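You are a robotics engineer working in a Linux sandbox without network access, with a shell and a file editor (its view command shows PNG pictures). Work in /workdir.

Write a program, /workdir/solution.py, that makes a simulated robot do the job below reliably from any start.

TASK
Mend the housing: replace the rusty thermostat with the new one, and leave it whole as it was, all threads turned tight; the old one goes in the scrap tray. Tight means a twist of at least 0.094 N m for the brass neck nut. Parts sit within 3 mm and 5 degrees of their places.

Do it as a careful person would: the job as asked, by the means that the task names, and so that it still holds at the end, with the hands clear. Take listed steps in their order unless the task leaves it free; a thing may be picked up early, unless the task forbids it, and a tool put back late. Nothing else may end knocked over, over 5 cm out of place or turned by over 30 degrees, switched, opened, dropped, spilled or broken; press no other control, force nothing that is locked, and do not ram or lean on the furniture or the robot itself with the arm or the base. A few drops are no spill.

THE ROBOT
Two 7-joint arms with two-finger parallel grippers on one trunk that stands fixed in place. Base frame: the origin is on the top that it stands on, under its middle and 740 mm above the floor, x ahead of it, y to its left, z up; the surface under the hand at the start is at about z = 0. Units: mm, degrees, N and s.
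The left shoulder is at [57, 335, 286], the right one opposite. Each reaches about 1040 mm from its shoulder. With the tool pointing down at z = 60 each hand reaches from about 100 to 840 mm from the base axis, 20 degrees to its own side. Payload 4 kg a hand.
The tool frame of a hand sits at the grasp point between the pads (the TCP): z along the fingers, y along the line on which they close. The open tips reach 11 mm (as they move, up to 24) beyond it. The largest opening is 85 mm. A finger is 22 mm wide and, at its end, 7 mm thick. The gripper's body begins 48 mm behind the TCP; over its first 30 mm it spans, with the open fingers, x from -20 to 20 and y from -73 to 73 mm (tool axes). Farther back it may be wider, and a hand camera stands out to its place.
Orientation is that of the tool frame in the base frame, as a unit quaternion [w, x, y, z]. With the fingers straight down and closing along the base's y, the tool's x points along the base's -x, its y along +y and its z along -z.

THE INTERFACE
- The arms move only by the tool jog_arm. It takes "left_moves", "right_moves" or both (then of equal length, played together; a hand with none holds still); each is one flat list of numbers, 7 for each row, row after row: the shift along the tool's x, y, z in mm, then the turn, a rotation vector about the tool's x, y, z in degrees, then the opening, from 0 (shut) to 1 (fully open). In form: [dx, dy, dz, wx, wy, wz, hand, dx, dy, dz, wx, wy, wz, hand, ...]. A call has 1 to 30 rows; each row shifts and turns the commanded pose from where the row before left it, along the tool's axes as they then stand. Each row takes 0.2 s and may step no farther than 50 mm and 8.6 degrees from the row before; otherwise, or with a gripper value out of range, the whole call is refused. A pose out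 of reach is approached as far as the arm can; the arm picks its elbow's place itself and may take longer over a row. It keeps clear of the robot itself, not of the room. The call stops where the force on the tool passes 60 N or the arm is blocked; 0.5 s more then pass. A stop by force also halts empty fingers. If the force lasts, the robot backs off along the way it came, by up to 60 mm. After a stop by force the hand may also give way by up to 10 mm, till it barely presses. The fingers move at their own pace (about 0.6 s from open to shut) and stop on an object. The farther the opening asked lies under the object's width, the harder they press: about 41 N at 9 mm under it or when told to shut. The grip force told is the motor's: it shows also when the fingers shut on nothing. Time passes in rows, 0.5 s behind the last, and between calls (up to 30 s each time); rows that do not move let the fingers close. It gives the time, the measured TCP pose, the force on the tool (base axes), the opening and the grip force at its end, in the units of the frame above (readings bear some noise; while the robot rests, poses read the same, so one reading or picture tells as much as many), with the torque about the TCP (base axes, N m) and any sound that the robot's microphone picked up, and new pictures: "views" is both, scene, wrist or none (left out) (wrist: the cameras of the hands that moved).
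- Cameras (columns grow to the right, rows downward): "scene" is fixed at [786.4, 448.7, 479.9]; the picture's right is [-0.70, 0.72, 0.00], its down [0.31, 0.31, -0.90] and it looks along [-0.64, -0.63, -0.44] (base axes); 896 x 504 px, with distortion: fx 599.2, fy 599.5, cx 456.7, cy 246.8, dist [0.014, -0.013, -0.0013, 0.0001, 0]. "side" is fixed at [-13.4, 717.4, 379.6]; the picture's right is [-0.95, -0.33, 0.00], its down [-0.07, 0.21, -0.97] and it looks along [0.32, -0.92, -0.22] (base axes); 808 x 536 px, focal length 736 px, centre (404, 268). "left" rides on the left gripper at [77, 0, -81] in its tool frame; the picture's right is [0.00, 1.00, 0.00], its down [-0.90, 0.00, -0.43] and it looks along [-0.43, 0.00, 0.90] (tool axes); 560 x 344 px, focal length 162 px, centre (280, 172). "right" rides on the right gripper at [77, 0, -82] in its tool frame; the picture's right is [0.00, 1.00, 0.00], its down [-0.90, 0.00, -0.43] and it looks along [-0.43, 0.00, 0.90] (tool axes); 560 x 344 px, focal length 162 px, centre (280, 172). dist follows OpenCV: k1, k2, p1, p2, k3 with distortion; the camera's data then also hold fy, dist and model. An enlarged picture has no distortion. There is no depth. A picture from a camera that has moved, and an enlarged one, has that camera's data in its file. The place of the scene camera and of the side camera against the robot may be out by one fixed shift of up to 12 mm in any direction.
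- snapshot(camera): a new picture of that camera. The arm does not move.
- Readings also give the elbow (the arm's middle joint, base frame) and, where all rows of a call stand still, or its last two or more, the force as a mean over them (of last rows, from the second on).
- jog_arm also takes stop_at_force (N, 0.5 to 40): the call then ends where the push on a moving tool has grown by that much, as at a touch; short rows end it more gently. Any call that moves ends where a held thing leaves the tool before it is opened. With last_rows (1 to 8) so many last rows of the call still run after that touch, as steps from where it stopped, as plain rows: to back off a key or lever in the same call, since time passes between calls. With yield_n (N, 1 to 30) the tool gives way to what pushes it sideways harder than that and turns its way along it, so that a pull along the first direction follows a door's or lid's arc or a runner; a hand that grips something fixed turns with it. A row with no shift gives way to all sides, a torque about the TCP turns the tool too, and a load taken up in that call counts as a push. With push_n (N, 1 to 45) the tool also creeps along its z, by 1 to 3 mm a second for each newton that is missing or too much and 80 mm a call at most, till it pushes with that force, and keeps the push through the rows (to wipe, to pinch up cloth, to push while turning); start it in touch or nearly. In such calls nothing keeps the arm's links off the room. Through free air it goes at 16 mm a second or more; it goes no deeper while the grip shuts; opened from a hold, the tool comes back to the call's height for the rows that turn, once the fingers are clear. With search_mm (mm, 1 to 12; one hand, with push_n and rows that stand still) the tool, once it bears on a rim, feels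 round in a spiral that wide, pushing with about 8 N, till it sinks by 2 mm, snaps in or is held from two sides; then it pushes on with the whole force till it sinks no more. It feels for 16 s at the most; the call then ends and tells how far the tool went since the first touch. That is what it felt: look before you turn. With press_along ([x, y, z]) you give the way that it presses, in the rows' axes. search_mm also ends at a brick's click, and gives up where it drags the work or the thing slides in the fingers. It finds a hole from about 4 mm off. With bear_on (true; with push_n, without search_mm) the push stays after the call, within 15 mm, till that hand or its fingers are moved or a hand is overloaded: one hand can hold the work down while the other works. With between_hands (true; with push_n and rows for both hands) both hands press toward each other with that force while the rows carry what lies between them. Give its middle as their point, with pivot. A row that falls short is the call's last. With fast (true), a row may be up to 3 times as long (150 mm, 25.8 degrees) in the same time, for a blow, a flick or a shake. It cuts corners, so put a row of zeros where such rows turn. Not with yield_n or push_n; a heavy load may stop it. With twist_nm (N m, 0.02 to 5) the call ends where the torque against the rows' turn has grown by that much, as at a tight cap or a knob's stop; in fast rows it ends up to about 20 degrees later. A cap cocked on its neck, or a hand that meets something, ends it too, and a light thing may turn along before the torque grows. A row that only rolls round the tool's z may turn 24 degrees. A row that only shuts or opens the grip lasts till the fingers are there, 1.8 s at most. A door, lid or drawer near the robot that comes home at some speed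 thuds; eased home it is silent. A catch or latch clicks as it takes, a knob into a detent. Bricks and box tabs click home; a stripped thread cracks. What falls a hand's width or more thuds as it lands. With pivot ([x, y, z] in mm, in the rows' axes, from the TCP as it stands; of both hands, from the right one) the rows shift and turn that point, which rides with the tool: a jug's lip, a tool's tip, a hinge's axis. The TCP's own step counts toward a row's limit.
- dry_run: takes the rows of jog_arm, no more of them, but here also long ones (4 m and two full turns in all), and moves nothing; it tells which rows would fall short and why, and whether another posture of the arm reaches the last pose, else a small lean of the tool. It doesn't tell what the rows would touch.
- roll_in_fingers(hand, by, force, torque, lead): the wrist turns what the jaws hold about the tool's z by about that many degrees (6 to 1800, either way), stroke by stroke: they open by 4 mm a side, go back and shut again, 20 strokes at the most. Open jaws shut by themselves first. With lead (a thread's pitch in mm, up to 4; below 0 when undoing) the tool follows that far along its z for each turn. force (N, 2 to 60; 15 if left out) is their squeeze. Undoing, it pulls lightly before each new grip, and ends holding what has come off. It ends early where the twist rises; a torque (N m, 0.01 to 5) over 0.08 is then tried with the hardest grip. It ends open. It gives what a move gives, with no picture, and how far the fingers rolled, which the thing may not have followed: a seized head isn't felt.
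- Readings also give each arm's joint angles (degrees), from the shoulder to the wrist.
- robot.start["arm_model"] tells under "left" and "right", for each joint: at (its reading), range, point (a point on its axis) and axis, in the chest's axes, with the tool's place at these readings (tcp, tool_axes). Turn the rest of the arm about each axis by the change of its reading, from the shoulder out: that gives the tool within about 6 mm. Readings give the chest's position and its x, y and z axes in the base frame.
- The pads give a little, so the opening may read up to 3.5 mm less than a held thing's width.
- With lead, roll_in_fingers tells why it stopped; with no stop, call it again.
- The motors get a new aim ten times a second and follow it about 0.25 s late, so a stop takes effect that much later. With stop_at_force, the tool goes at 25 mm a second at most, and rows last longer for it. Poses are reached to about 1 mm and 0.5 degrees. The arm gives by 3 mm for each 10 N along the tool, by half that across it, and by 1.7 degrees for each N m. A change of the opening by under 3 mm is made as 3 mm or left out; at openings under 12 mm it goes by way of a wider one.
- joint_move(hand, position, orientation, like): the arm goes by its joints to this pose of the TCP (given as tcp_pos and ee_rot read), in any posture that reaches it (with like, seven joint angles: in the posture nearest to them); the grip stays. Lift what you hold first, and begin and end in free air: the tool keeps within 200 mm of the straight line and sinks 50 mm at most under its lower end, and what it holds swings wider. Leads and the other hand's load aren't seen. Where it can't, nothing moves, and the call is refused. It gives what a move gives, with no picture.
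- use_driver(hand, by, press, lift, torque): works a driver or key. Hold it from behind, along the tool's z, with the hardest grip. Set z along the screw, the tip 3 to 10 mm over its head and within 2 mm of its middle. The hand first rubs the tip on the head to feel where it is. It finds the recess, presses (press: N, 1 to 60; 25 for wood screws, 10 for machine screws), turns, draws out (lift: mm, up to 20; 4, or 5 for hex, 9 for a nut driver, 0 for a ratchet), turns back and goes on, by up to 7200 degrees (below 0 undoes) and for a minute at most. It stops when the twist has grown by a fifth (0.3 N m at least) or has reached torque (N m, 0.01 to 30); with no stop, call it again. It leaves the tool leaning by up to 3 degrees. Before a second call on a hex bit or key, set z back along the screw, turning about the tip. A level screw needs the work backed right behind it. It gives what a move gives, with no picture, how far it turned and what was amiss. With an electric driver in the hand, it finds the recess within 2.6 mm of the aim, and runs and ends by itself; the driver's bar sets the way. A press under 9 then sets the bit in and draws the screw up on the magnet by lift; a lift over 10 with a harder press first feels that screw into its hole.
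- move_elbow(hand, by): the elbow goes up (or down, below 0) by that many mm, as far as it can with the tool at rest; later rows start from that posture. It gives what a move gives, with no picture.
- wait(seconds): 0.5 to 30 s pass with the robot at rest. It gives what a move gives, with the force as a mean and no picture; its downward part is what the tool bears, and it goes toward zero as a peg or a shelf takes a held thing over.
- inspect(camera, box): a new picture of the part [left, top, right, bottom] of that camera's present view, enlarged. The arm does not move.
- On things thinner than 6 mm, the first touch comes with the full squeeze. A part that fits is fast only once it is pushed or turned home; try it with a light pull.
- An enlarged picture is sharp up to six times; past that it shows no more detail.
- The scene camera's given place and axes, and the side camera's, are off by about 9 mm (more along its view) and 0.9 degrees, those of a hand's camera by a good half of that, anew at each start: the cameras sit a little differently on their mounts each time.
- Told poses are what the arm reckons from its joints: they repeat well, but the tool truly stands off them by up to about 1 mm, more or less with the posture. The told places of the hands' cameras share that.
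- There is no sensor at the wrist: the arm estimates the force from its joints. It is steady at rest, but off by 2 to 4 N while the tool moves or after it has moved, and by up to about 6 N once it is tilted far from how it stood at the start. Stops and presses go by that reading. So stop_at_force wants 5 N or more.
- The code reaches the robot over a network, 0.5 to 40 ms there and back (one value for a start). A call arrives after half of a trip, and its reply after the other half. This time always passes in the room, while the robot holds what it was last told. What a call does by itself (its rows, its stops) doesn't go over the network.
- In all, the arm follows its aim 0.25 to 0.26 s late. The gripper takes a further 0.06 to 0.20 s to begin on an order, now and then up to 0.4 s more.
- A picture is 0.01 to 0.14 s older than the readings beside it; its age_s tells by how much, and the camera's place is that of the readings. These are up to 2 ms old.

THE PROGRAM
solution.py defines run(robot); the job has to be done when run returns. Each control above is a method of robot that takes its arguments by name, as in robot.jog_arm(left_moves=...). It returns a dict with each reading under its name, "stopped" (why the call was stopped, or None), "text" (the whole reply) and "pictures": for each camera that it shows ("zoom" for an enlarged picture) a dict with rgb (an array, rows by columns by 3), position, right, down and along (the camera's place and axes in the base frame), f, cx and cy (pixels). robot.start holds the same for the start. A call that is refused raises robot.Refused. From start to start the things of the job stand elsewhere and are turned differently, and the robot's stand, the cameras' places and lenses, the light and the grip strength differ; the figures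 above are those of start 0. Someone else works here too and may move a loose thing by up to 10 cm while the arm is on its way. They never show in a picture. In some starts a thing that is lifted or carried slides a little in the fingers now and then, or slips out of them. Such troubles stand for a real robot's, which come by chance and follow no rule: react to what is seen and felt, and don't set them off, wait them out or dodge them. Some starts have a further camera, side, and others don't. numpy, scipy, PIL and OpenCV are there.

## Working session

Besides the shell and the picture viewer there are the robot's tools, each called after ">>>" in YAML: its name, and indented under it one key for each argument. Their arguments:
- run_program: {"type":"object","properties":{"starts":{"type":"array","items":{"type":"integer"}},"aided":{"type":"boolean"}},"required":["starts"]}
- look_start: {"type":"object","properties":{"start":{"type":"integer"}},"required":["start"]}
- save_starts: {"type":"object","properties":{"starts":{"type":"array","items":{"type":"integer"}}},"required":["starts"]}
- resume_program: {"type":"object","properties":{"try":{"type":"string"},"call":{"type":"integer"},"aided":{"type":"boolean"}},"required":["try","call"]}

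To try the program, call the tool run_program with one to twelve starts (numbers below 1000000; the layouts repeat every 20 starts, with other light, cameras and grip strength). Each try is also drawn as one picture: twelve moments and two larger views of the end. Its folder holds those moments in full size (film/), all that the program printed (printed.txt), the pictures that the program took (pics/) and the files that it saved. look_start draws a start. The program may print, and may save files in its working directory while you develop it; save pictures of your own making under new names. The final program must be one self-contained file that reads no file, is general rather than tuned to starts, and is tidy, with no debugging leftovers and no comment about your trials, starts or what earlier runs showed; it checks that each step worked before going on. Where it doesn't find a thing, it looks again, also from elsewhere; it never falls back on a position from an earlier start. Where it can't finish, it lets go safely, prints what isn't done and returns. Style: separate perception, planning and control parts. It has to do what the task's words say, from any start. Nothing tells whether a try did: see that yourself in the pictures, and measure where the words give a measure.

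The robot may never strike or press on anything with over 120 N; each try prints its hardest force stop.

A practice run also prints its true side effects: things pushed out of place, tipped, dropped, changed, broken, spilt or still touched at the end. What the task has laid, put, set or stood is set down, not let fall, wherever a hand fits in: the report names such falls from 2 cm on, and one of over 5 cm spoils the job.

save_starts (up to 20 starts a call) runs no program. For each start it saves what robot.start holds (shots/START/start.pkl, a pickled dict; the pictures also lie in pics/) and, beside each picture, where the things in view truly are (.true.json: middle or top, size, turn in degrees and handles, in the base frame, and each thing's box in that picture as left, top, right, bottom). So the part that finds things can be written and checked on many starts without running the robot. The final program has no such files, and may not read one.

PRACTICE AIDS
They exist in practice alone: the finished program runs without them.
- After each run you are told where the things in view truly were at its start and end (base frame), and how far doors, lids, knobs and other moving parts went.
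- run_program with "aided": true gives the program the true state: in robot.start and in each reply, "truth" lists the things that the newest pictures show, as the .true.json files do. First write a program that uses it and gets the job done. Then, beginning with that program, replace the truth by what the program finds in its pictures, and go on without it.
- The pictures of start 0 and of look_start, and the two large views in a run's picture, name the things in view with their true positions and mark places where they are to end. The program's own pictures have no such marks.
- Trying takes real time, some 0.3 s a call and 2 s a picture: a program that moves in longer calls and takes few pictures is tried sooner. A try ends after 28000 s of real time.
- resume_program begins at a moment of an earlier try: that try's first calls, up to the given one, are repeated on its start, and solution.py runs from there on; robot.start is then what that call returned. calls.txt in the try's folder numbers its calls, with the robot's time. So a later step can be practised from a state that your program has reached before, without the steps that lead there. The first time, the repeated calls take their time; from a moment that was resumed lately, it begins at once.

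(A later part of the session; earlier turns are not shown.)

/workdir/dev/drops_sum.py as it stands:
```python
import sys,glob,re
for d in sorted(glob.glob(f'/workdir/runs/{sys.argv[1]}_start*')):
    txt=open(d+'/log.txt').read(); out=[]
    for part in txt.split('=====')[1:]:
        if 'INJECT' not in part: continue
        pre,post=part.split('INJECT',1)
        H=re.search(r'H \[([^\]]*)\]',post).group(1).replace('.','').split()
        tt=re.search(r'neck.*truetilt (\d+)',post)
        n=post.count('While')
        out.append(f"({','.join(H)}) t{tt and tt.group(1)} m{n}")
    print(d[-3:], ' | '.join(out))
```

>>> run_program:
  starts: [601,604,605,606,608,609,610,613,619,622,632,637]
  aided: true

```text
start 601: the program ran to its end; ended at 471 s after 198 calls; force stops 0; side effects: wt neck is still touched; picture: runs/026_start601/film.png
truly, at the start (base frame, mm): new thermostat middle [398.0, 166.0, 35.0], turned -132.0 degrees; outlet neck middle [218.0, 20.0, 107.0], turned -90.0 degrees; brass neck nut middle [217.0, 75.0, 81.0], turned -90.0 degrees; brass neck nut middle [217.0, -35.0, 81.0], turned -90.0 degrees; scrap tray top [340.0, -185.0, 16.0], turned -90.0 degrees; scrap tray middle [340.0, -185.0, 26.0], turned -90.0 degrees; thermostat leaflet middle [554.0, 10.0, 133.0], turned -90.0 degrees; thermostat job board middle [290.0, 20.0, 20.0], turned -90.0 degrees; water housing middle [217.0, 20.0, 49.0], turned -90.0 degrees
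truly, at the end (base frame, mm): new thermostat middle [398.0, 166.0, 35.0], turned -132.0 degrees; outlet neck middle [204.0, -208.0, 215.0], turned -129.0 degrees; brass neck nut middle [335.0, 63.0, 19.0], turned -60.0 degrees; brass neck nut middle [229.0, -132.0, 19.0], turned -60.0 degrees; rusty thermostat middle [217.0, 20.0, 59.0], turned -90.0 degrees; scrap tray top [340.0, -185.0, 16.0], turned -90.0 degrees; scrap tray middle [340.0, -185.0, 26.0], turned -90.0 degrees; water housing middle [217.0, 20.0, 49.0], turned -90.0 degrees; thermostat job board middle [290.0, 20.0, 20.0], turned -90.0 degrees; thermostat leaflet middle [554.0, 10.0, 133.0], turned -90.0 degrees
Not done: fit the outlet neck; take the outlet neck off; fit

start 604: the program ran to its end; ended at 1287 s after 683 calls; force stops 0; side effects: none; picture: runs/026_start604/film.png
truly, at the start (base frame, mm): new thermostat middle [351.0, 294.0, 35.0], turned 136.0 degrees; outlet neck middle [218.0, 20.0, 107.0], turned -90.0 degrees; brass neck nut middle [217.0, 75.0, 81.0], turned -90.0 degrees; brass neck nut middle [217.0, -35.0, 81.0], turned -90.0 degrees; scrap tray top [340.0, -185.0, 16.0], turned -90.0 degrees; thermostat leaflet middle [550.0, 20.0, 133.0], turned -90.0 degrees; scrap tray middle [340.0, -185.0, 26.0], turned -90.0 degrees; thermostat job board middle [290.0, 20.0, 20.0], turned -90.0 degrees; water housing middle [217.0, 20.0, 49.0], turned -90.0 degrees
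truly, at the end (base frame, mm): new thermostat middle [351.0, 294.0, 35.0], turned 136.0 degrees; outlet neck middle [365.0, -25.0, 54.0], turned 90.0 degrees; brass neck nut middle [335.0, 65.0, 19.0], turned -60.0 degrees; brass neck nut middle [230.0, -130.0, 19.0], turned -60.0 degrees; rusty thermostat middle [217.0, 20.0, 59.0], turned -90.0 degrees; scrap tray top [340.0, -185.0, 16.0], turned -90.0 degrees; thermostat leaflet middle [550.0, 20.0, 133.0], turned -90.0 degrees; thermostat job board middle [290.0, 20.0, 20.0], turned -90.0 degrees; water housing middle [217.0, 20.0, 49.0], turned -90.0 degrees; scrap tray middle [340.0, -185.0, 26.0], turned -90.0 degrees
The housing is mended.

start 605: the program ran to its end; ended at 2933 s after 1491 calls; force stops 0; side effects: none; picture: runs/026_start605/film.png
truly, at the start (base frame, mm): new thermostat middle [457.0, 110.0, 35.0], turned 35.0 degrees; outlet neck middle [530.0, -32.0, 107.0], turned 0.0 degrees; brass neck nut middle [475.0, -33.0, 81.0], turned 0.0 degrees; brass neck nut middle [585.0, -33.0, 81.0], turned 0.0 degrees; scrap tray top [735.0, 90.0, 16.0], turned 0.0 degrees; thermostat leaflet middle [493.0, 306.0, 133.0], turned 0.0 degrees; thermostat job board middle [530.0, 40.0, 20.0], turned 0.0 degrees; water housing middle [530.0, -33.0, 49.0], turned 0.0 degrees; scrap tray middle [735.0, 90.0, 26.0], turned 0.0 degrees
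truly, at the end (base frame, mm): new thermostat middle [457.0, 110.0, 35.0], turned 35.0 degrees; outlet neck middle [739.0, -37.0, 54.0], turned 180.0 degrees; brass neck nut middle [376.0, -33.0, 19.0], turned 39.0 degrees; brass neck nut middle [590.0, 84.0, 19.0], turned 61.0 degrees; rusty thermostat middle [530.0, -33.0, 59.0], turned 0.0 degrees; scrap tray top [735.0, 90.0, 16.0], turned 0.0 degrees; water housing middle [530.0, -33.0, 49.0], turned 0.0 degrees; thermostat leaflet middle [493.0, 306.0, 133.0], turned 0.0 degrees; thermostat job board middle [530.0, 40.0, 20.0], turned 0.0 degrees; scrap tray middle [735.0, 90.0, 26.0], turned 0.0 degrees
Not done: fit the outlet neck; take the outlet neck off

start 606: the program ran to its end; ended at 1168 s after 603 calls; force stops 0; side effects: none; picture: runs/026_start606/film.png
truly, at the start (base frame, mm): new thermostat middle [415.0, 263.0, 36.0], turned -56.0 degrees; outlet neck middle [268.0, 20.0, 107.0], turned -90.0 degrees; brass neck nut middle [267.0, 75.0, 81.0], turned -90.0 degrees; brass neck nut middle [267.0, -35.0, 81.0], turned -90.0 degrees; scrap tray top [390.0, -185.0, 16.0], turned -90.0 degrees; scrap tray middle [390.0, -185.0, 26.0], turned -90.0 degrees; water housing middle [267.0, 20.0, 49.0], turned -90.0 degrees; thermostat leaflet middle [600.0, 20.0, 133.0], turned -90.0 degrees; thermostat job board middle [340.0, 20.0, 20.0], turned -90.0 degrees
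truly, at the end (base frame, mm): new thermostat middle [415.0, 263.0, 36.0], turned -56.0 degrees; outlet neck middle [415.0, -10.0, 54.0], turned -90.0 degrees; brass neck nut middle [311.0, 170.0, 19.0], turned -60.0 degrees; brass neck nut middle [265.0, -131.0, 19.0], turned -60.0 degrees; rusty thermostat middle [266.0, 19.0, 59.0], turned -90.0 degrees; scrap tray top [390.0, -193.0, 16.0], turned -90.0 degrees; thermostat leaflet middle [610.0, 20.0, 133.0], turned -90.0 degrees; thermostat job board middle [340.0, 20.0, 20.0], turned -90.0 degrees; water housing middle [267.0, 20.0, 49.0], turned -90.0 degrees; scrap tray middle [390.0, -193.0, 26.0], turned -90.0 degrees
The housing is mended.

start 608: the program ran to its end; ended at 834 s after 431 calls; force stops 0; side effects: wt neck is still touched; picture: runs/026_start608/film.png
truly, at the start (base frame, mm): new thermostat middle [379.0, 122.0, 35.0], turned -115.0 degrees; outlet neck middle [218.0, 20.0, 107.0], turned -90.0 degrees; brass neck nut middle [217.0, 75.0, 81.0], turned -90.0 degrees; brass neck nut middle [217.0, -35.0, 81.0], turned -90.0 degrees; scrap tray top [340.0, -185.0, 16.0], turned -90.0 degrees; thermostat leaflet middle [553.0, -34.0, 133.0], turned -90.0 degrees; scrap tray middle [340.0, -185.0, 26.0], turned -90.0 degrees; water housing middle [217.0, 20.0, 49.0], turned -90.0 degrees; thermostat job board middle [290.0, 20.0, 20.0], turned -90.0 degrees
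truly, at the end (base frame, mm): new thermostat middle [379.0, 122.0, 35.0], turned -115.0 degrees; outlet neck middle [189.0, -190.0, 219.0], turned -108.0 degrees; brass neck nut middle [334.0, 66.0, 19.0], turned -59.0 degrees; brass neck nut middle [230.0, -131.0, 19.0], turned -60.0 degrees; rusty thermostat middle [217.0, 19.0, 59.0], turned -91.0 degrees; scrap tray top [340.0, -195.0, 16.0], turned -91.0 degrees; scrap tray middle [340.0, -195.0, 26.0], turned -91.0 degrees; water housing middle [217.0, 20.0, 49.0], turned -90.0 degrees; thermostat job board middle [290.0, 20.0, 20.0], turned -90.0 degrees; thermostat leaflet middle [553.0, -34.0, 133.0], turned -90.0 degrees
Not done: fit the outlet neck; take the outlet neck off

start 609: the program ran to its end; ended at 1590 s after 817 calls; force stops 0; side effects: none; picture: runs/026_start609/film.png
truly, at the start (base frame, mm): new thermostat middle [262.0, 58.0, 35.0], turned -147.0 degrees; outlet neck middle [530.0, -32.0, 107.0], turned 0.0 degrees; brass neck nut middle [475.0, -33.0, 81.0], turned 0.0 degrees; brass neck nut middle [585.0, -33.0, 81.0], turned 0.0 degrees; scrap tray top [735.0, 90.0, 16.0], turned 0.0 degrees; thermostat leaflet middle [530.0, 300.0, 133.0], turned 0.0 degrees; thermostat job board middle [530.0, 40.0, 20.0], turned 0.0 degrees; water housing middle [530.0, -33.0, 49.0], turned 0.0 degrees
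truly, at the end (base frame, mm): new thermostat middle [262.0, 58.0, 35.0], turned -147.0 degrees; outlet neck middle [725.0, -34.0, 54.0], turned 179.0 degrees; brass neck nut middle [376.0, -33.0, 19.0], turned 29.0 degrees; brass neck nut middle [610.0, 89.0, 19.0], turned 109.0 degrees; rusty thermostat middle [529.0, -33.0, 59.0], turned 2.0 degrees; scrap tray top [735.0, 90.0, 16.0], turned 0.0 degrees; water housing middle [530.0, -33.0, 49.0], turned 0.0 degrees; thermostat leaflet middle [530.0, 300.0, 133.0], turned 0.0 degrees; thermostat job board middle [530.0, 40.0, 20.0], turned 0.0 degrees; scrap tray middle [735.0, 90.0, 26.0], turned 0.0 degrees
truly, parts that move: exhaust camshaft turns from 0 (shut) to 360 (open) degrees: -0 at the start, -0 to -0 on the way, -0 at the end; intake camshaft turns from 0 (shut) to 360 (open) degrees: -0 at the start, -0 to -0 on the way, -0 at the end
Not done: fit the outlet neck; take the outlet neck off; fit

start 610: the program ran to its end; ended at 1219 s after 645 calls; force stops 0; side effects: none; picture: runs/026_start610/film.png
truly, at the start (base frame, mm): new thermostat middle [405.0, 117.0, 35.0], turned 72.0 degrees; outlet neck middle [430.0, -32.0, 107.0], turned 0.0 degrees; brass neck nut middle [375.0, -33.0, 81.0], turned 0.0 degrees; brass neck nut middle [485.0, -33.0, 81.0], turned 0.0 degrees; scrap tray top [635.0, 90.0, 16.0], turned 0.0 degrees; thermostat leaflet middle [430.0, 300.0, 133.0], turned 0.0 degrees; water housing middle [430.0, -33.0, 49.0], turned 0.0 degrees; thermostat job board middle [430.0, 40.0, 20.0], turned 0.0 degrees; scrap tray middle [635.0, 90.0, 26.0], turned 0.0 degrees
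truly, at the end (base frame, mm): new thermostat middle [412.0, 121.0, 35.0], turned 74.0 degrees; outlet neck middle [519.0, 115.0, 54.0], turned 90.0 degrees; brass neck nut middle [280.0, -34.0, 19.0], turned -1.0 degrees; brass neck nut middle [579.0, -36.0, 19.0], turned 30.0 degrees; rusty thermostat middle [430.0, -34.0, 59.0], turned -2.0 degrees; scrap tray top [635.0, 90.0, 16.0], turned 0.0 degrees; water housing middle [430.0, -33.0, 49.0], turned 0.0 degrees; thermostat leaflet middle [430.0, 300.0, 133.0], turned 0.0 degrees; thermostat job board middle [430.0, 40.0, 20.0], turned 0.0 degrees; scrap tray middle [635.0, 90.0, 26.0], turned 0.0 degrees
truly, parts that move: exhaust camshaft turns from 0 (shut) to 360 (open) degrees: -0 at the start, -0 to -0 on the way, -0 at the end
The housing is mended.

start 613: the program ran to its end; ended at 667 s after 240 calls; force stops 0; side effects: none; picture: runs/026_start613/film.png
truly, at the start (base frame, mm): new thermostat middle [346.0, 51.0, 35.0], turned 98.0 degrees; outlet neck middle [218.0, 20.0, 107.0], turned -90.0 degrees; brass neck nut middle [217.0, 75.0, 81.0], turned -90.0 degrees; brass neck nut middle [217.0, -35.0, 81.0], turned -90.0 degrees; scrap tray top [340.0, -185.0, 16.0], turned -90.0 degrees; thermostat leaflet middle [555.0, 18.0, 133.0], turned -89.0 degrees; scrap tray middle [340.0, -185.0, 26.0], turned -90.0 degrees; thermostat job board middle [290.0, 20.0, 20.0], turned -90.0 degrees; water housing middle [217.0, 20.0, 49.0], turned -90.0 degrees
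truly, at the end (base frame, mm): new thermostat middle [443.0, 146.0, 30.0], turned 138.0 degrees; outlet neck middle [400.0, 29.0, 54.0], turned -62.0 degrees; brass neck nut middle [304.0, 155.0, 19.0], turned -30.0 degrees; brass neck nut middle [229.0, -130.0, 19.0], turned -60.0 degrees; rusty thermostat middle [216.0, 21.0, 59.0], turned -89.0 degrees; scrap tray top [340.0, -185.0, 16.0], turned -90.0 degrees
Not done: take the outlet neck off; fit the outlet neck; tak

start 619: the program ran to its end; ended at 1137 s after 599 calls; force stops 0; side effects: none; picture: runs/026_start619/film.png
truly, at the start (base frame, mm): new thermostat middle [415.0, 89.0, 35.0], turned 131.0 degrees; outlet neck middle [430.0, -32.0, 107.0], turned 0.0 degrees; brass neck nut middle [375.0, -33.0, 81.0], turned 0.0 degrees; brass neck nut middle [485.0, -33.0, 81.0], turned 0.0 degrees; scrap tray top [635.0, 90.0, 16.0], turned 0.0 degrees; water housing middle [430.0, -33.0, 49.0], turned 0.0 degrees; thermostat leaflet middle [411.0, 303.0, 133.0], turned 0.0 degrees; thermostat job board middle [430.0, 40.0, 20.0], turned 0.0 degrees; scrap tray middle [635.0, 90.0, 26.0], turned 0.0 degrees
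truly, at the end (base frame, mm): new thermostat middle [329.0, 143.0, 35.0], turned 100.0 degrees; outlet neck middle [205.0, -4.0, 54.0], turned 90.0 degrees; brass neck nut middle [280.0, -36.0, 19.0], turned 0.0 degrees; brass neck nut middle [580.0, -35.0, 19.0], turned 30.0 degrees; rusty thermostat middle [430.0, -33.0, 59.0], turned 0.0 degrees; scrap tray top [635.0, 90.0, 16.0], turned 0.0 degrees
The housing is mended.

start 622: the program ran to its end; ended at 1082 s after 476 calls; force stops 0; side effects: none; picture: runs/026_start622/film.png
truly, at the start (base frame, mm): new thermostat middle [395.0, 79.0, 35.0], turned 177.0 degrees; outlet neck middle [268.0, 20.0, 107.0], turned -90.0 degrees; brass neck nut middle [267.0, 75.0, 81.0], turned -90.0 degrees; brass neck nut middle [267.0, -35.0, 81.0], turned -90.0 degrees; scrap tray top [390.0, -185.0, 16.0], turned -90.0 degrees; scrap tray middle [390.0, -185.0, 26.0], turned -90.0 degrees; thermostat leaflet middle [600.0, 20.0, 133.0], turned -90.0 degrees; thermostat job board middle [340.0, 20.0, 20.0], turned -90.0 degrees; water housing middle [267.0, 20.0, 49.0], turned -90.0 degrees
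truly, at the end (base frame, mm): new thermostat middle [396.0, 77.0, 35.0], turned 178.0 degrees; outlet neck middle [319.0, 72.0, 41.0], turned 6.0 degrees; brass neck nut middle [310.0, 170.0, 19.0], turned -60.0 degrees; brass neck nut middle [266.0, -130.0, 19.0], turned -60.0 degrees; rusty thermostat middle [267.0, 20.0, 59.0], turned -90.0 degrees; scrap tray top [390.0, -185.0, 16.0], turned -90.0 degrees; water housing middle [267.0, 20.0, 49.0], turned -90.0 degrees; thermostat job board middle [340.0, 20.0, 20.0], turned -90.0 degrees; thermostat leaflet middle [600.0, 20.0, 133.0], turned -90.0 degrees
Not done: take the outlet neck off; fit the outlet neck; tak

start 632: the program ran to its end; ended at 752 s after 409 calls; force stops 0; side effects: none; picture: runs/026_start632/film.png
truly, at the start (base frame, mm): new thermostat middle [415.0, 298.0, 35.0], turned 102.0 degrees; outlet neck middle [218.0, 20.0, 107.0], turned -90.0 degrees; brass neck nut middle [217.0, 75.0, 81.0], turned -90.0 degrees; brass neck nut middle [217.0, -35.0, 81.0], turned -90.0 degrees; scrap tray top [340.0, -185.0, 16.0], turned -90.0 degrees; thermostat leaflet middle [550.0, 20.0, 133.0], turned -90.0 degrees; scrap tray middle [340.0, -185.0, 26.0], turned -90.0 degrees; thermostat job board middle [290.0, 20.0, 20.0], turned -90.0 degrees; water housing middle [217.0, 20.0, 49.0], turned -90.0 degrees
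truly, at the end (base frame, mm): new thermostat middle [415.0, 298.0, 35.0], turned 102.0 degrees; outlet neck middle [366.0, 125.0, 54.0], turned 0.0 degrees; brass neck nut middle [336.0, 65.0, 19.0], turned -60.0 degrees; brass neck nut middle [229.0, -130.0, 19.0], turned -60.0 degrees; rusty thermostat middle [217.0, 20.0, 59.0], turned -90.0 degrees; scrap tray top [340.0, -185.0, 16.0], turned -90.0 degrees; thermostat leaflet middle [550.0, 20.0, 133.0], turned -90.0 degrees; thermostat job board middle [290.0, 20.0, 20.0], turned -90.0 degrees; water housing middle [217.0, 20.0, 49.0], turned -90.0 degrees
The housing is mended.

start 637: the program ran to its end; ended at 3315 s after 1721 calls; force stops 0; side effects: none; picture: runs/026_start637/film.png
truly, at the start (base frame, mm): new thermostat middle [408.0, 222.0, 36.0], turned -77.0 degrees; outlet neck middle [218.0, 20.0, 107.0], turned -90.0 degrees; brass neck nut middle [217.0, 75.0, 81.0], turned -90.0 degrees; brass neck nut middle [217.0, -35.0, 81.0], turned -90.0 degrees; scrap tray top [340.0, -185.0, 16.0], turned -90.0 degrees; scrap tray middle [340.0, -185.0, 26.0], turned -90.0 degrees; thermostat leaflet middle [550.0, 20.0, 133.0], turned -90.0 degrees; thermostat job board middle [290.0, 20.0, 20.0], turned -90.0 degrees; water housing middle [217.0, 20.0, 49.0], turned -90.0 degrees
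truly, at the end (base frame, mm): new thermostat middle [408.0, 222.0, 36.0], turned -77.0 degrees; outlet neck middle [245.0, 200.0, 54.0], turned -1.0 degrees; brass neck nut middle [336.0, 65.0, 19.0], turned -60.0 degrees; brass neck nut middle [230.0, -130.0, 19.0], turned -60.0 degrees; rusty thermostat middle [217.0, 20.0, 59.0], turned -90.0 degrees; scrap tray top [340.0, -185.0, 16.0], turned -90.0 degrees; water housing middle [217.0, 20.0, 49.0], turned -90.0 degrees; thermostat job board middle [290.0, 20.0, 20.0], turned -90.0 degrees
Not done: fit the outlet neck; take the outlet neck off; fit
```

```bash
cd /workdir && ls && wc -l src/* && ls dev && python dev/drops_sum.py 026 2>&1 | tail -60
```

```text
dev
pics
runs
shots
solution.py
src
src_019
src_021
src_023
src_025
start0
  101 src/a_geometry.py
  194 src/b_things.py
  260 src/c_engine.py
   71 src/d_find.py
  317 src/e_plan.py
  172 src/f_hand.py
  394 src/g_worker.py
  241 src/h_job.py
 1750 total
build.py
c1.py
c2.py
c3.py
common.py
data.py
dd.py
drops.py
drops_sum.py
e1.py
e10.py
e11.py
e12.py
e13.py
e14.py
e15.py
e16.py
e2.py
e3.py
e4.py
e5.py
e6.py
e7.py
e8.py
e9.py
ed.py
eng.py
eng2.py
fallen_poses.pkl
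gauge.py
grips.sh
harness.py
index.pkl
inject.py
lefts.png
lg.sh
lib.py
lib2.py
ls.sh
m.png
m2.png
mont.py
mounts.pkl
neck_true.pkl
necks.pkl
necks.py
off.py
rights.png
scenes.png
sum.sh
t1.py
t10.py
t11.py
t12.py
t13.py
t14.py
t15.py
t16.py
t17.py
t18.py
t19.py
t2.py
t20.py
t21.py
t22.py
t23.py
t24.py
t25.py
t26.py
t27.py
t28.py
t29.py
t3.py
t30.py
t31.py
t4.py
t5.py
t6.py
t7.py
t8.py
t9.py
601 (45,148,92) t0 m1 | (-27,15,107) t104 m10
604 (18,39,112) t88 m1 | (-1,0,107) t101 m1 | (37,102,107) t0 m1 | (45,149,85) t0 m1 | (-71,116,106) t89 m1 | (31,80,107) t0 m1 | (18,39,113) t99 m2
605 (-1,0,105) t0 m1 | (-136,5,107) t13 m1 | (-60,-2,107) t106 m1 | (-137,5,113) t88 m3 | (44,108,107) t7 m1 | (-60,-1,112) t20 m1 | (-40,-2,108) t20 m10
606 (30,148,113) t0 m1 | (-5,14,106) t101 m2 | (18,61,113) t120 m2 | (-50,100,107) t9 m2 | (30,147,58) t0 m1 | (19,61,113) t121 m1 | (-60,148,107) t0 m1
608 (0,1,94) t0 m1 | (32,81,107) t0 m1 | (33,81,113) t121 m1 | (-186,58,107) t0 m1 | (45,149,59) t0 m1 | (47,148,71) t0 m1 | (0,-0,107) t102 m10
609 (-1,1,95) t0 m1 | (-5,24,108) t89 m2 | (-15,67,107) t11 m1 | (-46,145,82) t0 m2 | (-55,-9,107) t121 m10
610 (-208,21,113) t0 m1 | (-225,28,102) t0 m1 | (-120,148,107) t0 m1 | (-225,28,69) t0 m1 | (-38,51,106) t89 m2 | (-135,34,113) t89 m1 | (-0,-0,107) t101 m1 | (-172,35,113) t14 m1
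613 (42,58,113) t102 m10 | (-17,198,393) tNone m1
619 (-208,22,113) t12 m1 | (-28,39,107) t101 m1 | (-0,-0,99) t0 m1 | (-58,20,107) t96 m1 | (-97,29,112) t102 m1 | (-207,19,107) t0 m1 | (-223,28,113) t0 m1 | (17,23,107) t101 m2
622 (-98,35,113) t101 m1 | (-208,33,105) t0 m1 | (42,58,107) t88 m1 | (-155,39,112) t121 m10
632 (42,125,112) t12 m1 | (-93,138,107) t0 m1 | (44,148,91) t0 m1 | (-105,148,41) t0 m1 | (1,-0,95) t0 m1 | (37,102,107) t0 m1 | (44,148,107) t0 m1 | (45,148,58) t0 m1
637 (-0,0,105) t0 m1 | (18,38,107) t88 m1 | (1,19,113) t0 m1 | (18,39,107) t88 m1 | (45,149,47) t0 m1 | (-70,31,108) t89 m10
```

```bash
cd /workdir && cat src/a_geometry.py src/b_things.py
```

```text
"""Mend the water housing: swap the rusty thermostat for the new one.

Millimetres, degrees and newtons throughout.  The parts are: geometry, what is
known about the things, perception, planning, control, and the job itself.
"""
import itertools

import cv2
import numpy as np
from scipy.spatial import ConvexHull, cKDTree
from scipy.spatial.transform import Rotation

# ---------------------------------------------------------------- geometry


def rotation(vector):
    return Rotation.from_rotvec(np.array(vector, float), degrees=True).as_matrix()


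def wrap(angle, middle=0.0, period=360.0):
    """The equivalent of an angle that lies nearest to middle."""
    return (angle - middle + period / 2) % period - period / 2 + middle


def bearing(vector):
    return float(np.degrees(np.arctan2(vector[1], vector[0])))


def length(vector):
    return float(np.linalg.norm(vector))


class Pose:
    """A place and an orientation; @ chains poses and carries points."""

    def __init__(self, p=(0, 0, 0), R=np.eye(3)):
        self.p, self.R = np.array(p, float), np.array(R, float)

    @classmethod
    def level(cls, p, yaw=0.0):
        return cls(p, rotation([0, 0, yaw]))

    @classmethod
    def turn(cls, vector):
        return cls(R=rotation(vector))

    def __matmul__(self, other):
        if isinstance(other, Pose):
            return Pose(self.p + self.R @ other.p, self.R @ other.R)
        return self.p + np.asarray(other, float) @ self.R.T

    def inverse(self):
        return Pose(-self.p @ self.R, self.R.T)

    def nudged(self, step):
        """Shifted along and turned about its own axes."""
        return self @ Pose(step[:3], rotation(step[3:]))

    def step_to(self, other):
        """The step that nudges this pose into the other."""
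        rest = self.inverse() @ other
        return np.r_[rest.p, Rotation.from_matrix(rest.R).as_rotvec(degrees=True)]

    def moved(self, shift):
        return Pose(self.p + shift, self.R)

    def raised(self, rise):
        return self.moved([0, 0, rise])

    @property
    def yaw(self):
        """Heading, read off the y axis, so that a tool pointing down has one too."""
        return wrap(bearing(self.R[:, 1]) - 90)

    @property
    def tilt(self):
        return float(np.degrees(np.arccos(np.clip(self.R[2, 2], -1, 1))))


def pointing_down(p, yaw):
    return Pose.level(p, yaw) @ Pose.turn([0, 180, 0])


def span(half, step):
    count = int(np.ceil(half / step))
    return np.arange(-count, count + 1) * step


def circle(radius, z, centre=(0, 0), count=32, start=0.0, sweep=360.0):
    angles = np.radians(start + sweep * (np.arange(count) + 0.5) / count)
    return np.c_[centre[0] + radius * np.cos(angles), centre[1] + radius * np.sin(angles),
                 np.full(count, float(z))]


def rectangle(half_x, half_y, z, centre=(0, 0)):
    return np.array([[centre[0] + sx * half_x, centre[1] + sy * half_y, z]
                     for sx, sy in ((-1, -1), (1, -1), (1, 1), (-1, 1))], float)


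def box(xs, ys, zs):
    return np.array(list(itertools.product(xs, ys, zs)), float)
# ---------------------------------------------------------------- the things

# Colour cues: weights on log red, green and blue that give more inside an edge than outside.
ANY = (0, 0, 0)
LIGHT = (1 / 3, 1 / 3, 1 / 3)
DARK = (-1 / 3, -1 / 3, -1 / 3)
BLUE = (-0.5, 0, 0.5)
RED = (0.6, -0.6, 0)
BRASS = (0, 0.6, -0.6)
BRASS_TINT = ((-0.12, 0.4), (0.2, 3), (-9, 9))

CAMERA = Pose([77, 0, -81.8], rotation([0, -25.46, 0]) @ rotation([0, 0, 90]))
CHECK_GAP = 25.5

# Measures in the housing's frame: its origin is on the table, the studs lie along x, the spout leans to y.
BOARD_TOP, PLATE_TOP = 12.0, 23.0
BOARD = Pose([0, 73, 0])
STUDS = (55, -55)
THERMOSTAT_SEAT, NECK_SEAT = 59.5, 75.0
NUT_SEAT, THREAD_START, PITCH = 81.5, 89.0, 1.25
TIGHT = 0.094


def along(corners, count, closed=True):
    """Evenly spaced points of a polygon, and its direction at each."""
    corners = np.vstack([corners, corners[:1]]) if closed else np.asarray(corners, float)
    sides = np.diff(corners, axis=0)
    lengths = np.linalg.norm(sides, axis=1) + 1e-9
    ends = np.cumsum(lengths)
    at = (np.arange(count) + 0.5) / count * ends[-1]
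    side = np.searchsorted(ends, at)
    ways = sides[side] / lengths[side, None]
    return corners[side + 1] - ways * (ends[side] - at)[:, None], ways


class Rim:
    """The edge of a face, anticlockwise seen from the side that it faces."""

    def __init__(self, corners, cue, count, facing=(0, 0, 1), closed=True):
        self.points, self.ways = along(corners, count, closed)
        self.cue, self.facing = cue, np.array(facing, float)

    def sample(self, eye):
        sight = eye - self.points
        shown = sight @ self.facing > 0.15 * np.linalg.norm(sight, axis=1)
        return self.points[shown], self.ways[shown]


class Solid:
    """A convex part.  Its outline depends on where it is seen from, and it hides what lies behind it."""

    def __init__(self, corners, cue, count):
        self.corners, self.cue, self.count = np.vstack(corners), cue, count
        self.planes = np.unique(ConvexHull(self.corners).equations.round(2), axis=0)

    def sample(self, eye):
        sight = self.corners - eye
        ahead = sight.mean(0) / length(sight.mean(0))
        side = np.cross(ahead, np.eye(3)[np.argmin(abs(ahead))])
        side /= length(side)
        flat = sight @ np.c_[side, np.cross(side, ahead)] / np.maximum(sight @ ahead, 1.0)[:, None]
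        order = cv2.convexHull(1000 * flat.astype(np.float32), returnPoints=False)[:, 0]
        return along(self.corners[order], self.count)

    def hides(self, points, eye):
        outside = points @ self.planes[:, :3].T + self.planes[:, 3] + 0.9
        rate = (eye - points) @ self.planes[:, :3].T + 1e-9
        crossing = -outside / rate
        return np.where(rate < 0, crossing, 0).max(1) < np.where(rate > 0, crossing, 1).min(1)


def rims(corners, cue, count):
    """The edges of a face and of its mirror image below the origin."""
    return [Rim(corners, cue, count), Rim(corners * [1, -1, -1], cue, count, (0, 0, -1))]


def rounded(half_x, half_y, radius, z):
    return np.vstack([circle(radius, z, corner[:2], 6, 180 + 90 * i, 90)
                      for i, corner in enumerate(rectangle(half_x - radius, half_y - radius, z))])


def tip_reach(gap):
    """How far the finger tips stand beyond the grasp point."""
    return 24.5 - 13.5 * (gap / 85) ** 2


def finger_solids(gap):
    """Boxes in the tool's frame that cover what the hand's own camera sees of the hand."""
    tip, half = tip_reach(gap), gap / 2
    solids = [box((-21, 21), (-73, 73), (-78, -46))]
    for side in (-1, 1):
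        solids.append(box((-11.5, 11.5), (side * (half - 0.2), side * (half + 8.5)), (tip - 40, tip + 0.8)))
        solids.append(box((-14, 14), (side * (half + 4), side * (half + 17)), (tip - 45, tip - 7)))
        solids.append(np.vstack([box((-20, 20), (side * half, side * (half + 28)), [tip - 36]),
                                 box((-20, 20), (side * 5, side * 75), [-60])]))
    return solids


class Thing:
    """A kind of thing: how it looks, the room that it takes, and how it is held.

    tint bounds its log(red / green), log(green / blue) and log brightness against those of the board,
    and it counts as seen when the share sure of its edges shows.
    Its origin stands foot above what it rests on.  It is gripped across its own x,
    with the grasp point grip above its origin, and is width wide there.
    Its waist, a height and a width, can be gripped from any side.
    lies are the ways in which it comes to rest: each a tilt, and the sides that may be down.
    """

    def __init__(self, edges, bulk=(), tint=None, sure=0.6, size=0, period=360,
                 foot=0, grip=0, width=0, waist=None, lies=()):
        self.edges, self.tint, self.sure, self.size, self.period = edges, tint, sure, size, period
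        self.solids = [edge for edge in edges if isinstance(edge, Solid)]
        self.bulk = np.vstack([np.zeros((0, 3)), *bulk])
        self.foot, self.grip, self.width, self.waist = foot, grip, width, waist
        self.spare = 10 + size / 15
        self.opening = width + self.spare
        self.lies = [Pose.turn([0, tilt, 0]) @ Pose.turn([0, 0, -side]) for tilt, sides in lies for side in sides]

    def holds(self):
        """The poses of the tool, in the thing's frame, in which it can be gripped."""
        return [pointing_down([0, 0, self.grip], 90 + turn) for turn in range(0, 360, min(self.period, 180))]


def flange(z):
    points = np.vstack([circle(37, z, count=48)] + [circle(12, z, (x, 0), 24) for x in STUDS])
    return points[cv2.convexHull(points[:, :2].astype(np.float32), returnPoints=False)[:, 0]]


def bridge_edges():
    """The two legs that carry a thermostat's bridge, and the arch that they make with it."""
    legs = [Rim([[k * x, k * y, z] for x, y, z in line], ANY, 8, (0, 0.93 * k, 0.38), False)
            for k in (1, -1) for line in ([(6, 9, 22.1), (6, 14.8, 7.9)], [(-6, 14.8, 7.9), (-6, 9, 22.1)])]
    arch = [(14.8, 7.9), (9, 22.1), (-9, 22.1), (-14.8, 7.9)]
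    return legs + [Rim([[6 * k, k * y, z] for y, z in arch], ANY, 30, (k, 0, -0.4), False) for k in (1, -1)]


def finger_edges(side):
    """The face of one finger that its camera sees, at an opening of CHECK_GAP."""
    lines = [((14.4, 17), (14.4, -13.4), LIGHT, 14), ((15.4, -13.4), (18.4, -13.4), ANY, 6),
             ((19.4, -13.4), (19.4, 10), LIGHT, 12), ((18.9, 20.4), (13.9, 20.4), ANY, 8),
             ((22.4, 12), (19.9, 12), DARK, 5), ((24.9, -5), (24.9, 6), DARK, 6)]
    return [Rim([[11, side * y, z] for y, z in (a, b)][::side], cue, count, (1, 0, 0), False)
            for a, b, cue, count in lines]


def thermostat(tint):
    return Thing([Solid([circle(26.9, 2.6), circle(26.9, 4.6)], ANY, 60), Rim(circle(23.8, 4.8), LIGHT, 50),
                  Rim(circle(17, 4.8), ANY, 24), Rim(rectangle(6, 9, 22.1), ANY, 40),
                  Rim(circle(1.9, 22.6), ANY, 14), *bridge_edges(),
                  Solid([rectangle(4.5, 14.5, z) for z in (3.5, -19.5)] + [circle(12.2, -19.5, count=16)], ANY, 30),
                  Rim(circle(23.8, 2.4)[::-1], LIGHT, 50, (0, 0, -1)), Rim(circle(6, -23)[::-1], ANY, 20, (0, 0, -1))],
                 [circle(27, 4, count=16), circle(12, -23, count=8), rectangle(6, 9, 23)],
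                 tint, size=54, period=180, foot=23, grip=35.5, width=12.2, waist=(3.6, 53),
                 lies=[(0, [0]), (30, (0, 90)), (62, range(0, 180, 30)), (90, (0, 90)), (136, range(0, 180, 45)),
                       (180, [0])])


# What stands on and behind the board, in the board's frame: a block, two rails and the leaflet.
FIXTURES = [box(span(24, 8) - 200, span(24, 8) + 77, [BOARD_TOP, 42]),
            *[box([x - 9, x + 9], span(140, 10), [BOARD_TOP, 32]) for x in (-301, 301)]]
LEAFLET = np.vstack([box(span(320, 16), [163 + 0.4 * z], [z]) for z in range(0, 280, 12)])

FINGERS = Thing(finger_edges(1) + finger_edges(-1))
HOUSING = Thing([Solid([rounded(100, 70, 8.5, z) for z in (BOARD_TOP, PLATE_TOP)], BLUE, 200),
                 Rim(rectangle(55.05, 7.1, 24.4, (0, -57.9)), LIGHT, 60)],
                [along(rectangle(100, 70, PLATE_TOP), 90)[0], rectangle(88, 58, 29),
                 along(rectangle(46, 40, 34), 32)[0], along(flange(65), 48)[0], circle(20, 65, count=8),
                 box(STUDS, [0], [75, 85]), box([-85, -78, -70], [-10, 0, 10], [52])],
                tint=((-1, -0.13), (-1.5, -0.32), (-9, 9)), size=200, foot=-BOARD_TOP)
TRAY = Thing([Solid([rectangle(64.8, 54.6, z) for z in (0, 28)], RED, 120),
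              Rim(rectangle(61.8, 51.6, 28), ANY, 60)],
             [along(rectangle(63, 53, 28), 48)[0]], tint=((0.22, 2), (-1, -0.12), (-9, 9)), size=130, period=180)
NUT = Thing([Solid([circle(7.5, z, count=6) for z in (-5.3, 5.3)]
                     + [circle(6.26, z, count=18) for z in (-6.55, 6.55)], BRASS, 60),
             *rims(circle(6.26, 6.55), ANY, 30), *rims(circle(4.24, 6.55), DARK, 30)],
            [circle(7.5, z, count=6) for z in (-6.5, 6.5)],
            tint=BRASS_TINT, sure=0.68, size=16, period=60, foot=6.5, grip=19.5, width=12.8, waist=(0, 14),
            lies=[(0, [0]), (90, [0])])
MOUTH = Pose([0, 25.2, 63.9], rotation([-35.2, 0, 0]))
NECK = Thing([Rim(flange(-0.8), ANY, 100), Solid([flange(-0.8), flange(-9.2)], ANY, 60),
              *[Rim(circle(4.5, 0, (x, 0)), DARK, 16) for x in STUDS],
              Solid([circle(r, z, count=20) for r, z in ((24.9, 0), (24.9, 19.5), (22.2, 27), (17, 33))], ANY, 40),
              Solid([MOUTH @ circle(16.9, z, count=20) for z in (-3.5, -42)], ANY, 40),
              Solid([MOUTH @ circle(r, z, count=20) for r, z in ((16.5, 0), (18.4, -3.2), (18.4, -6))], ANY, 44),
              Rim(MOUTH @ circle(13.6, 0), DARK, 30, MOUTH.R[:, 2])],
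             [along(flange(z), 36)[0] for z in (0, -10)] + [circle(25, 24, count=16)]
             + [MOUTH @ circle(18, z, count=16) for z in (-2, -20)],
             tint=((-0.3, -0.03), (-0.5, -0.14), (-0.5, 9)),
             size=134, foot=10, grip=33, width=48.3, waist=(18, 49),
             lies=[(0, [0]), (16, range(0, 360, 60)), *[(tilt, (64, 90, 116)) for tilt in (89, 101)],
                   *[(tilt, (-63, -90, -117)) for tilt in (106, 121)], (139, [-90])])
NEW_THERMOSTAT = thermostat(BRASS_TINT)
OLD_THERMOSTAT = thermostat(((0.11, 0.28), (-0.17, 0.05), (-9, 9)))
```

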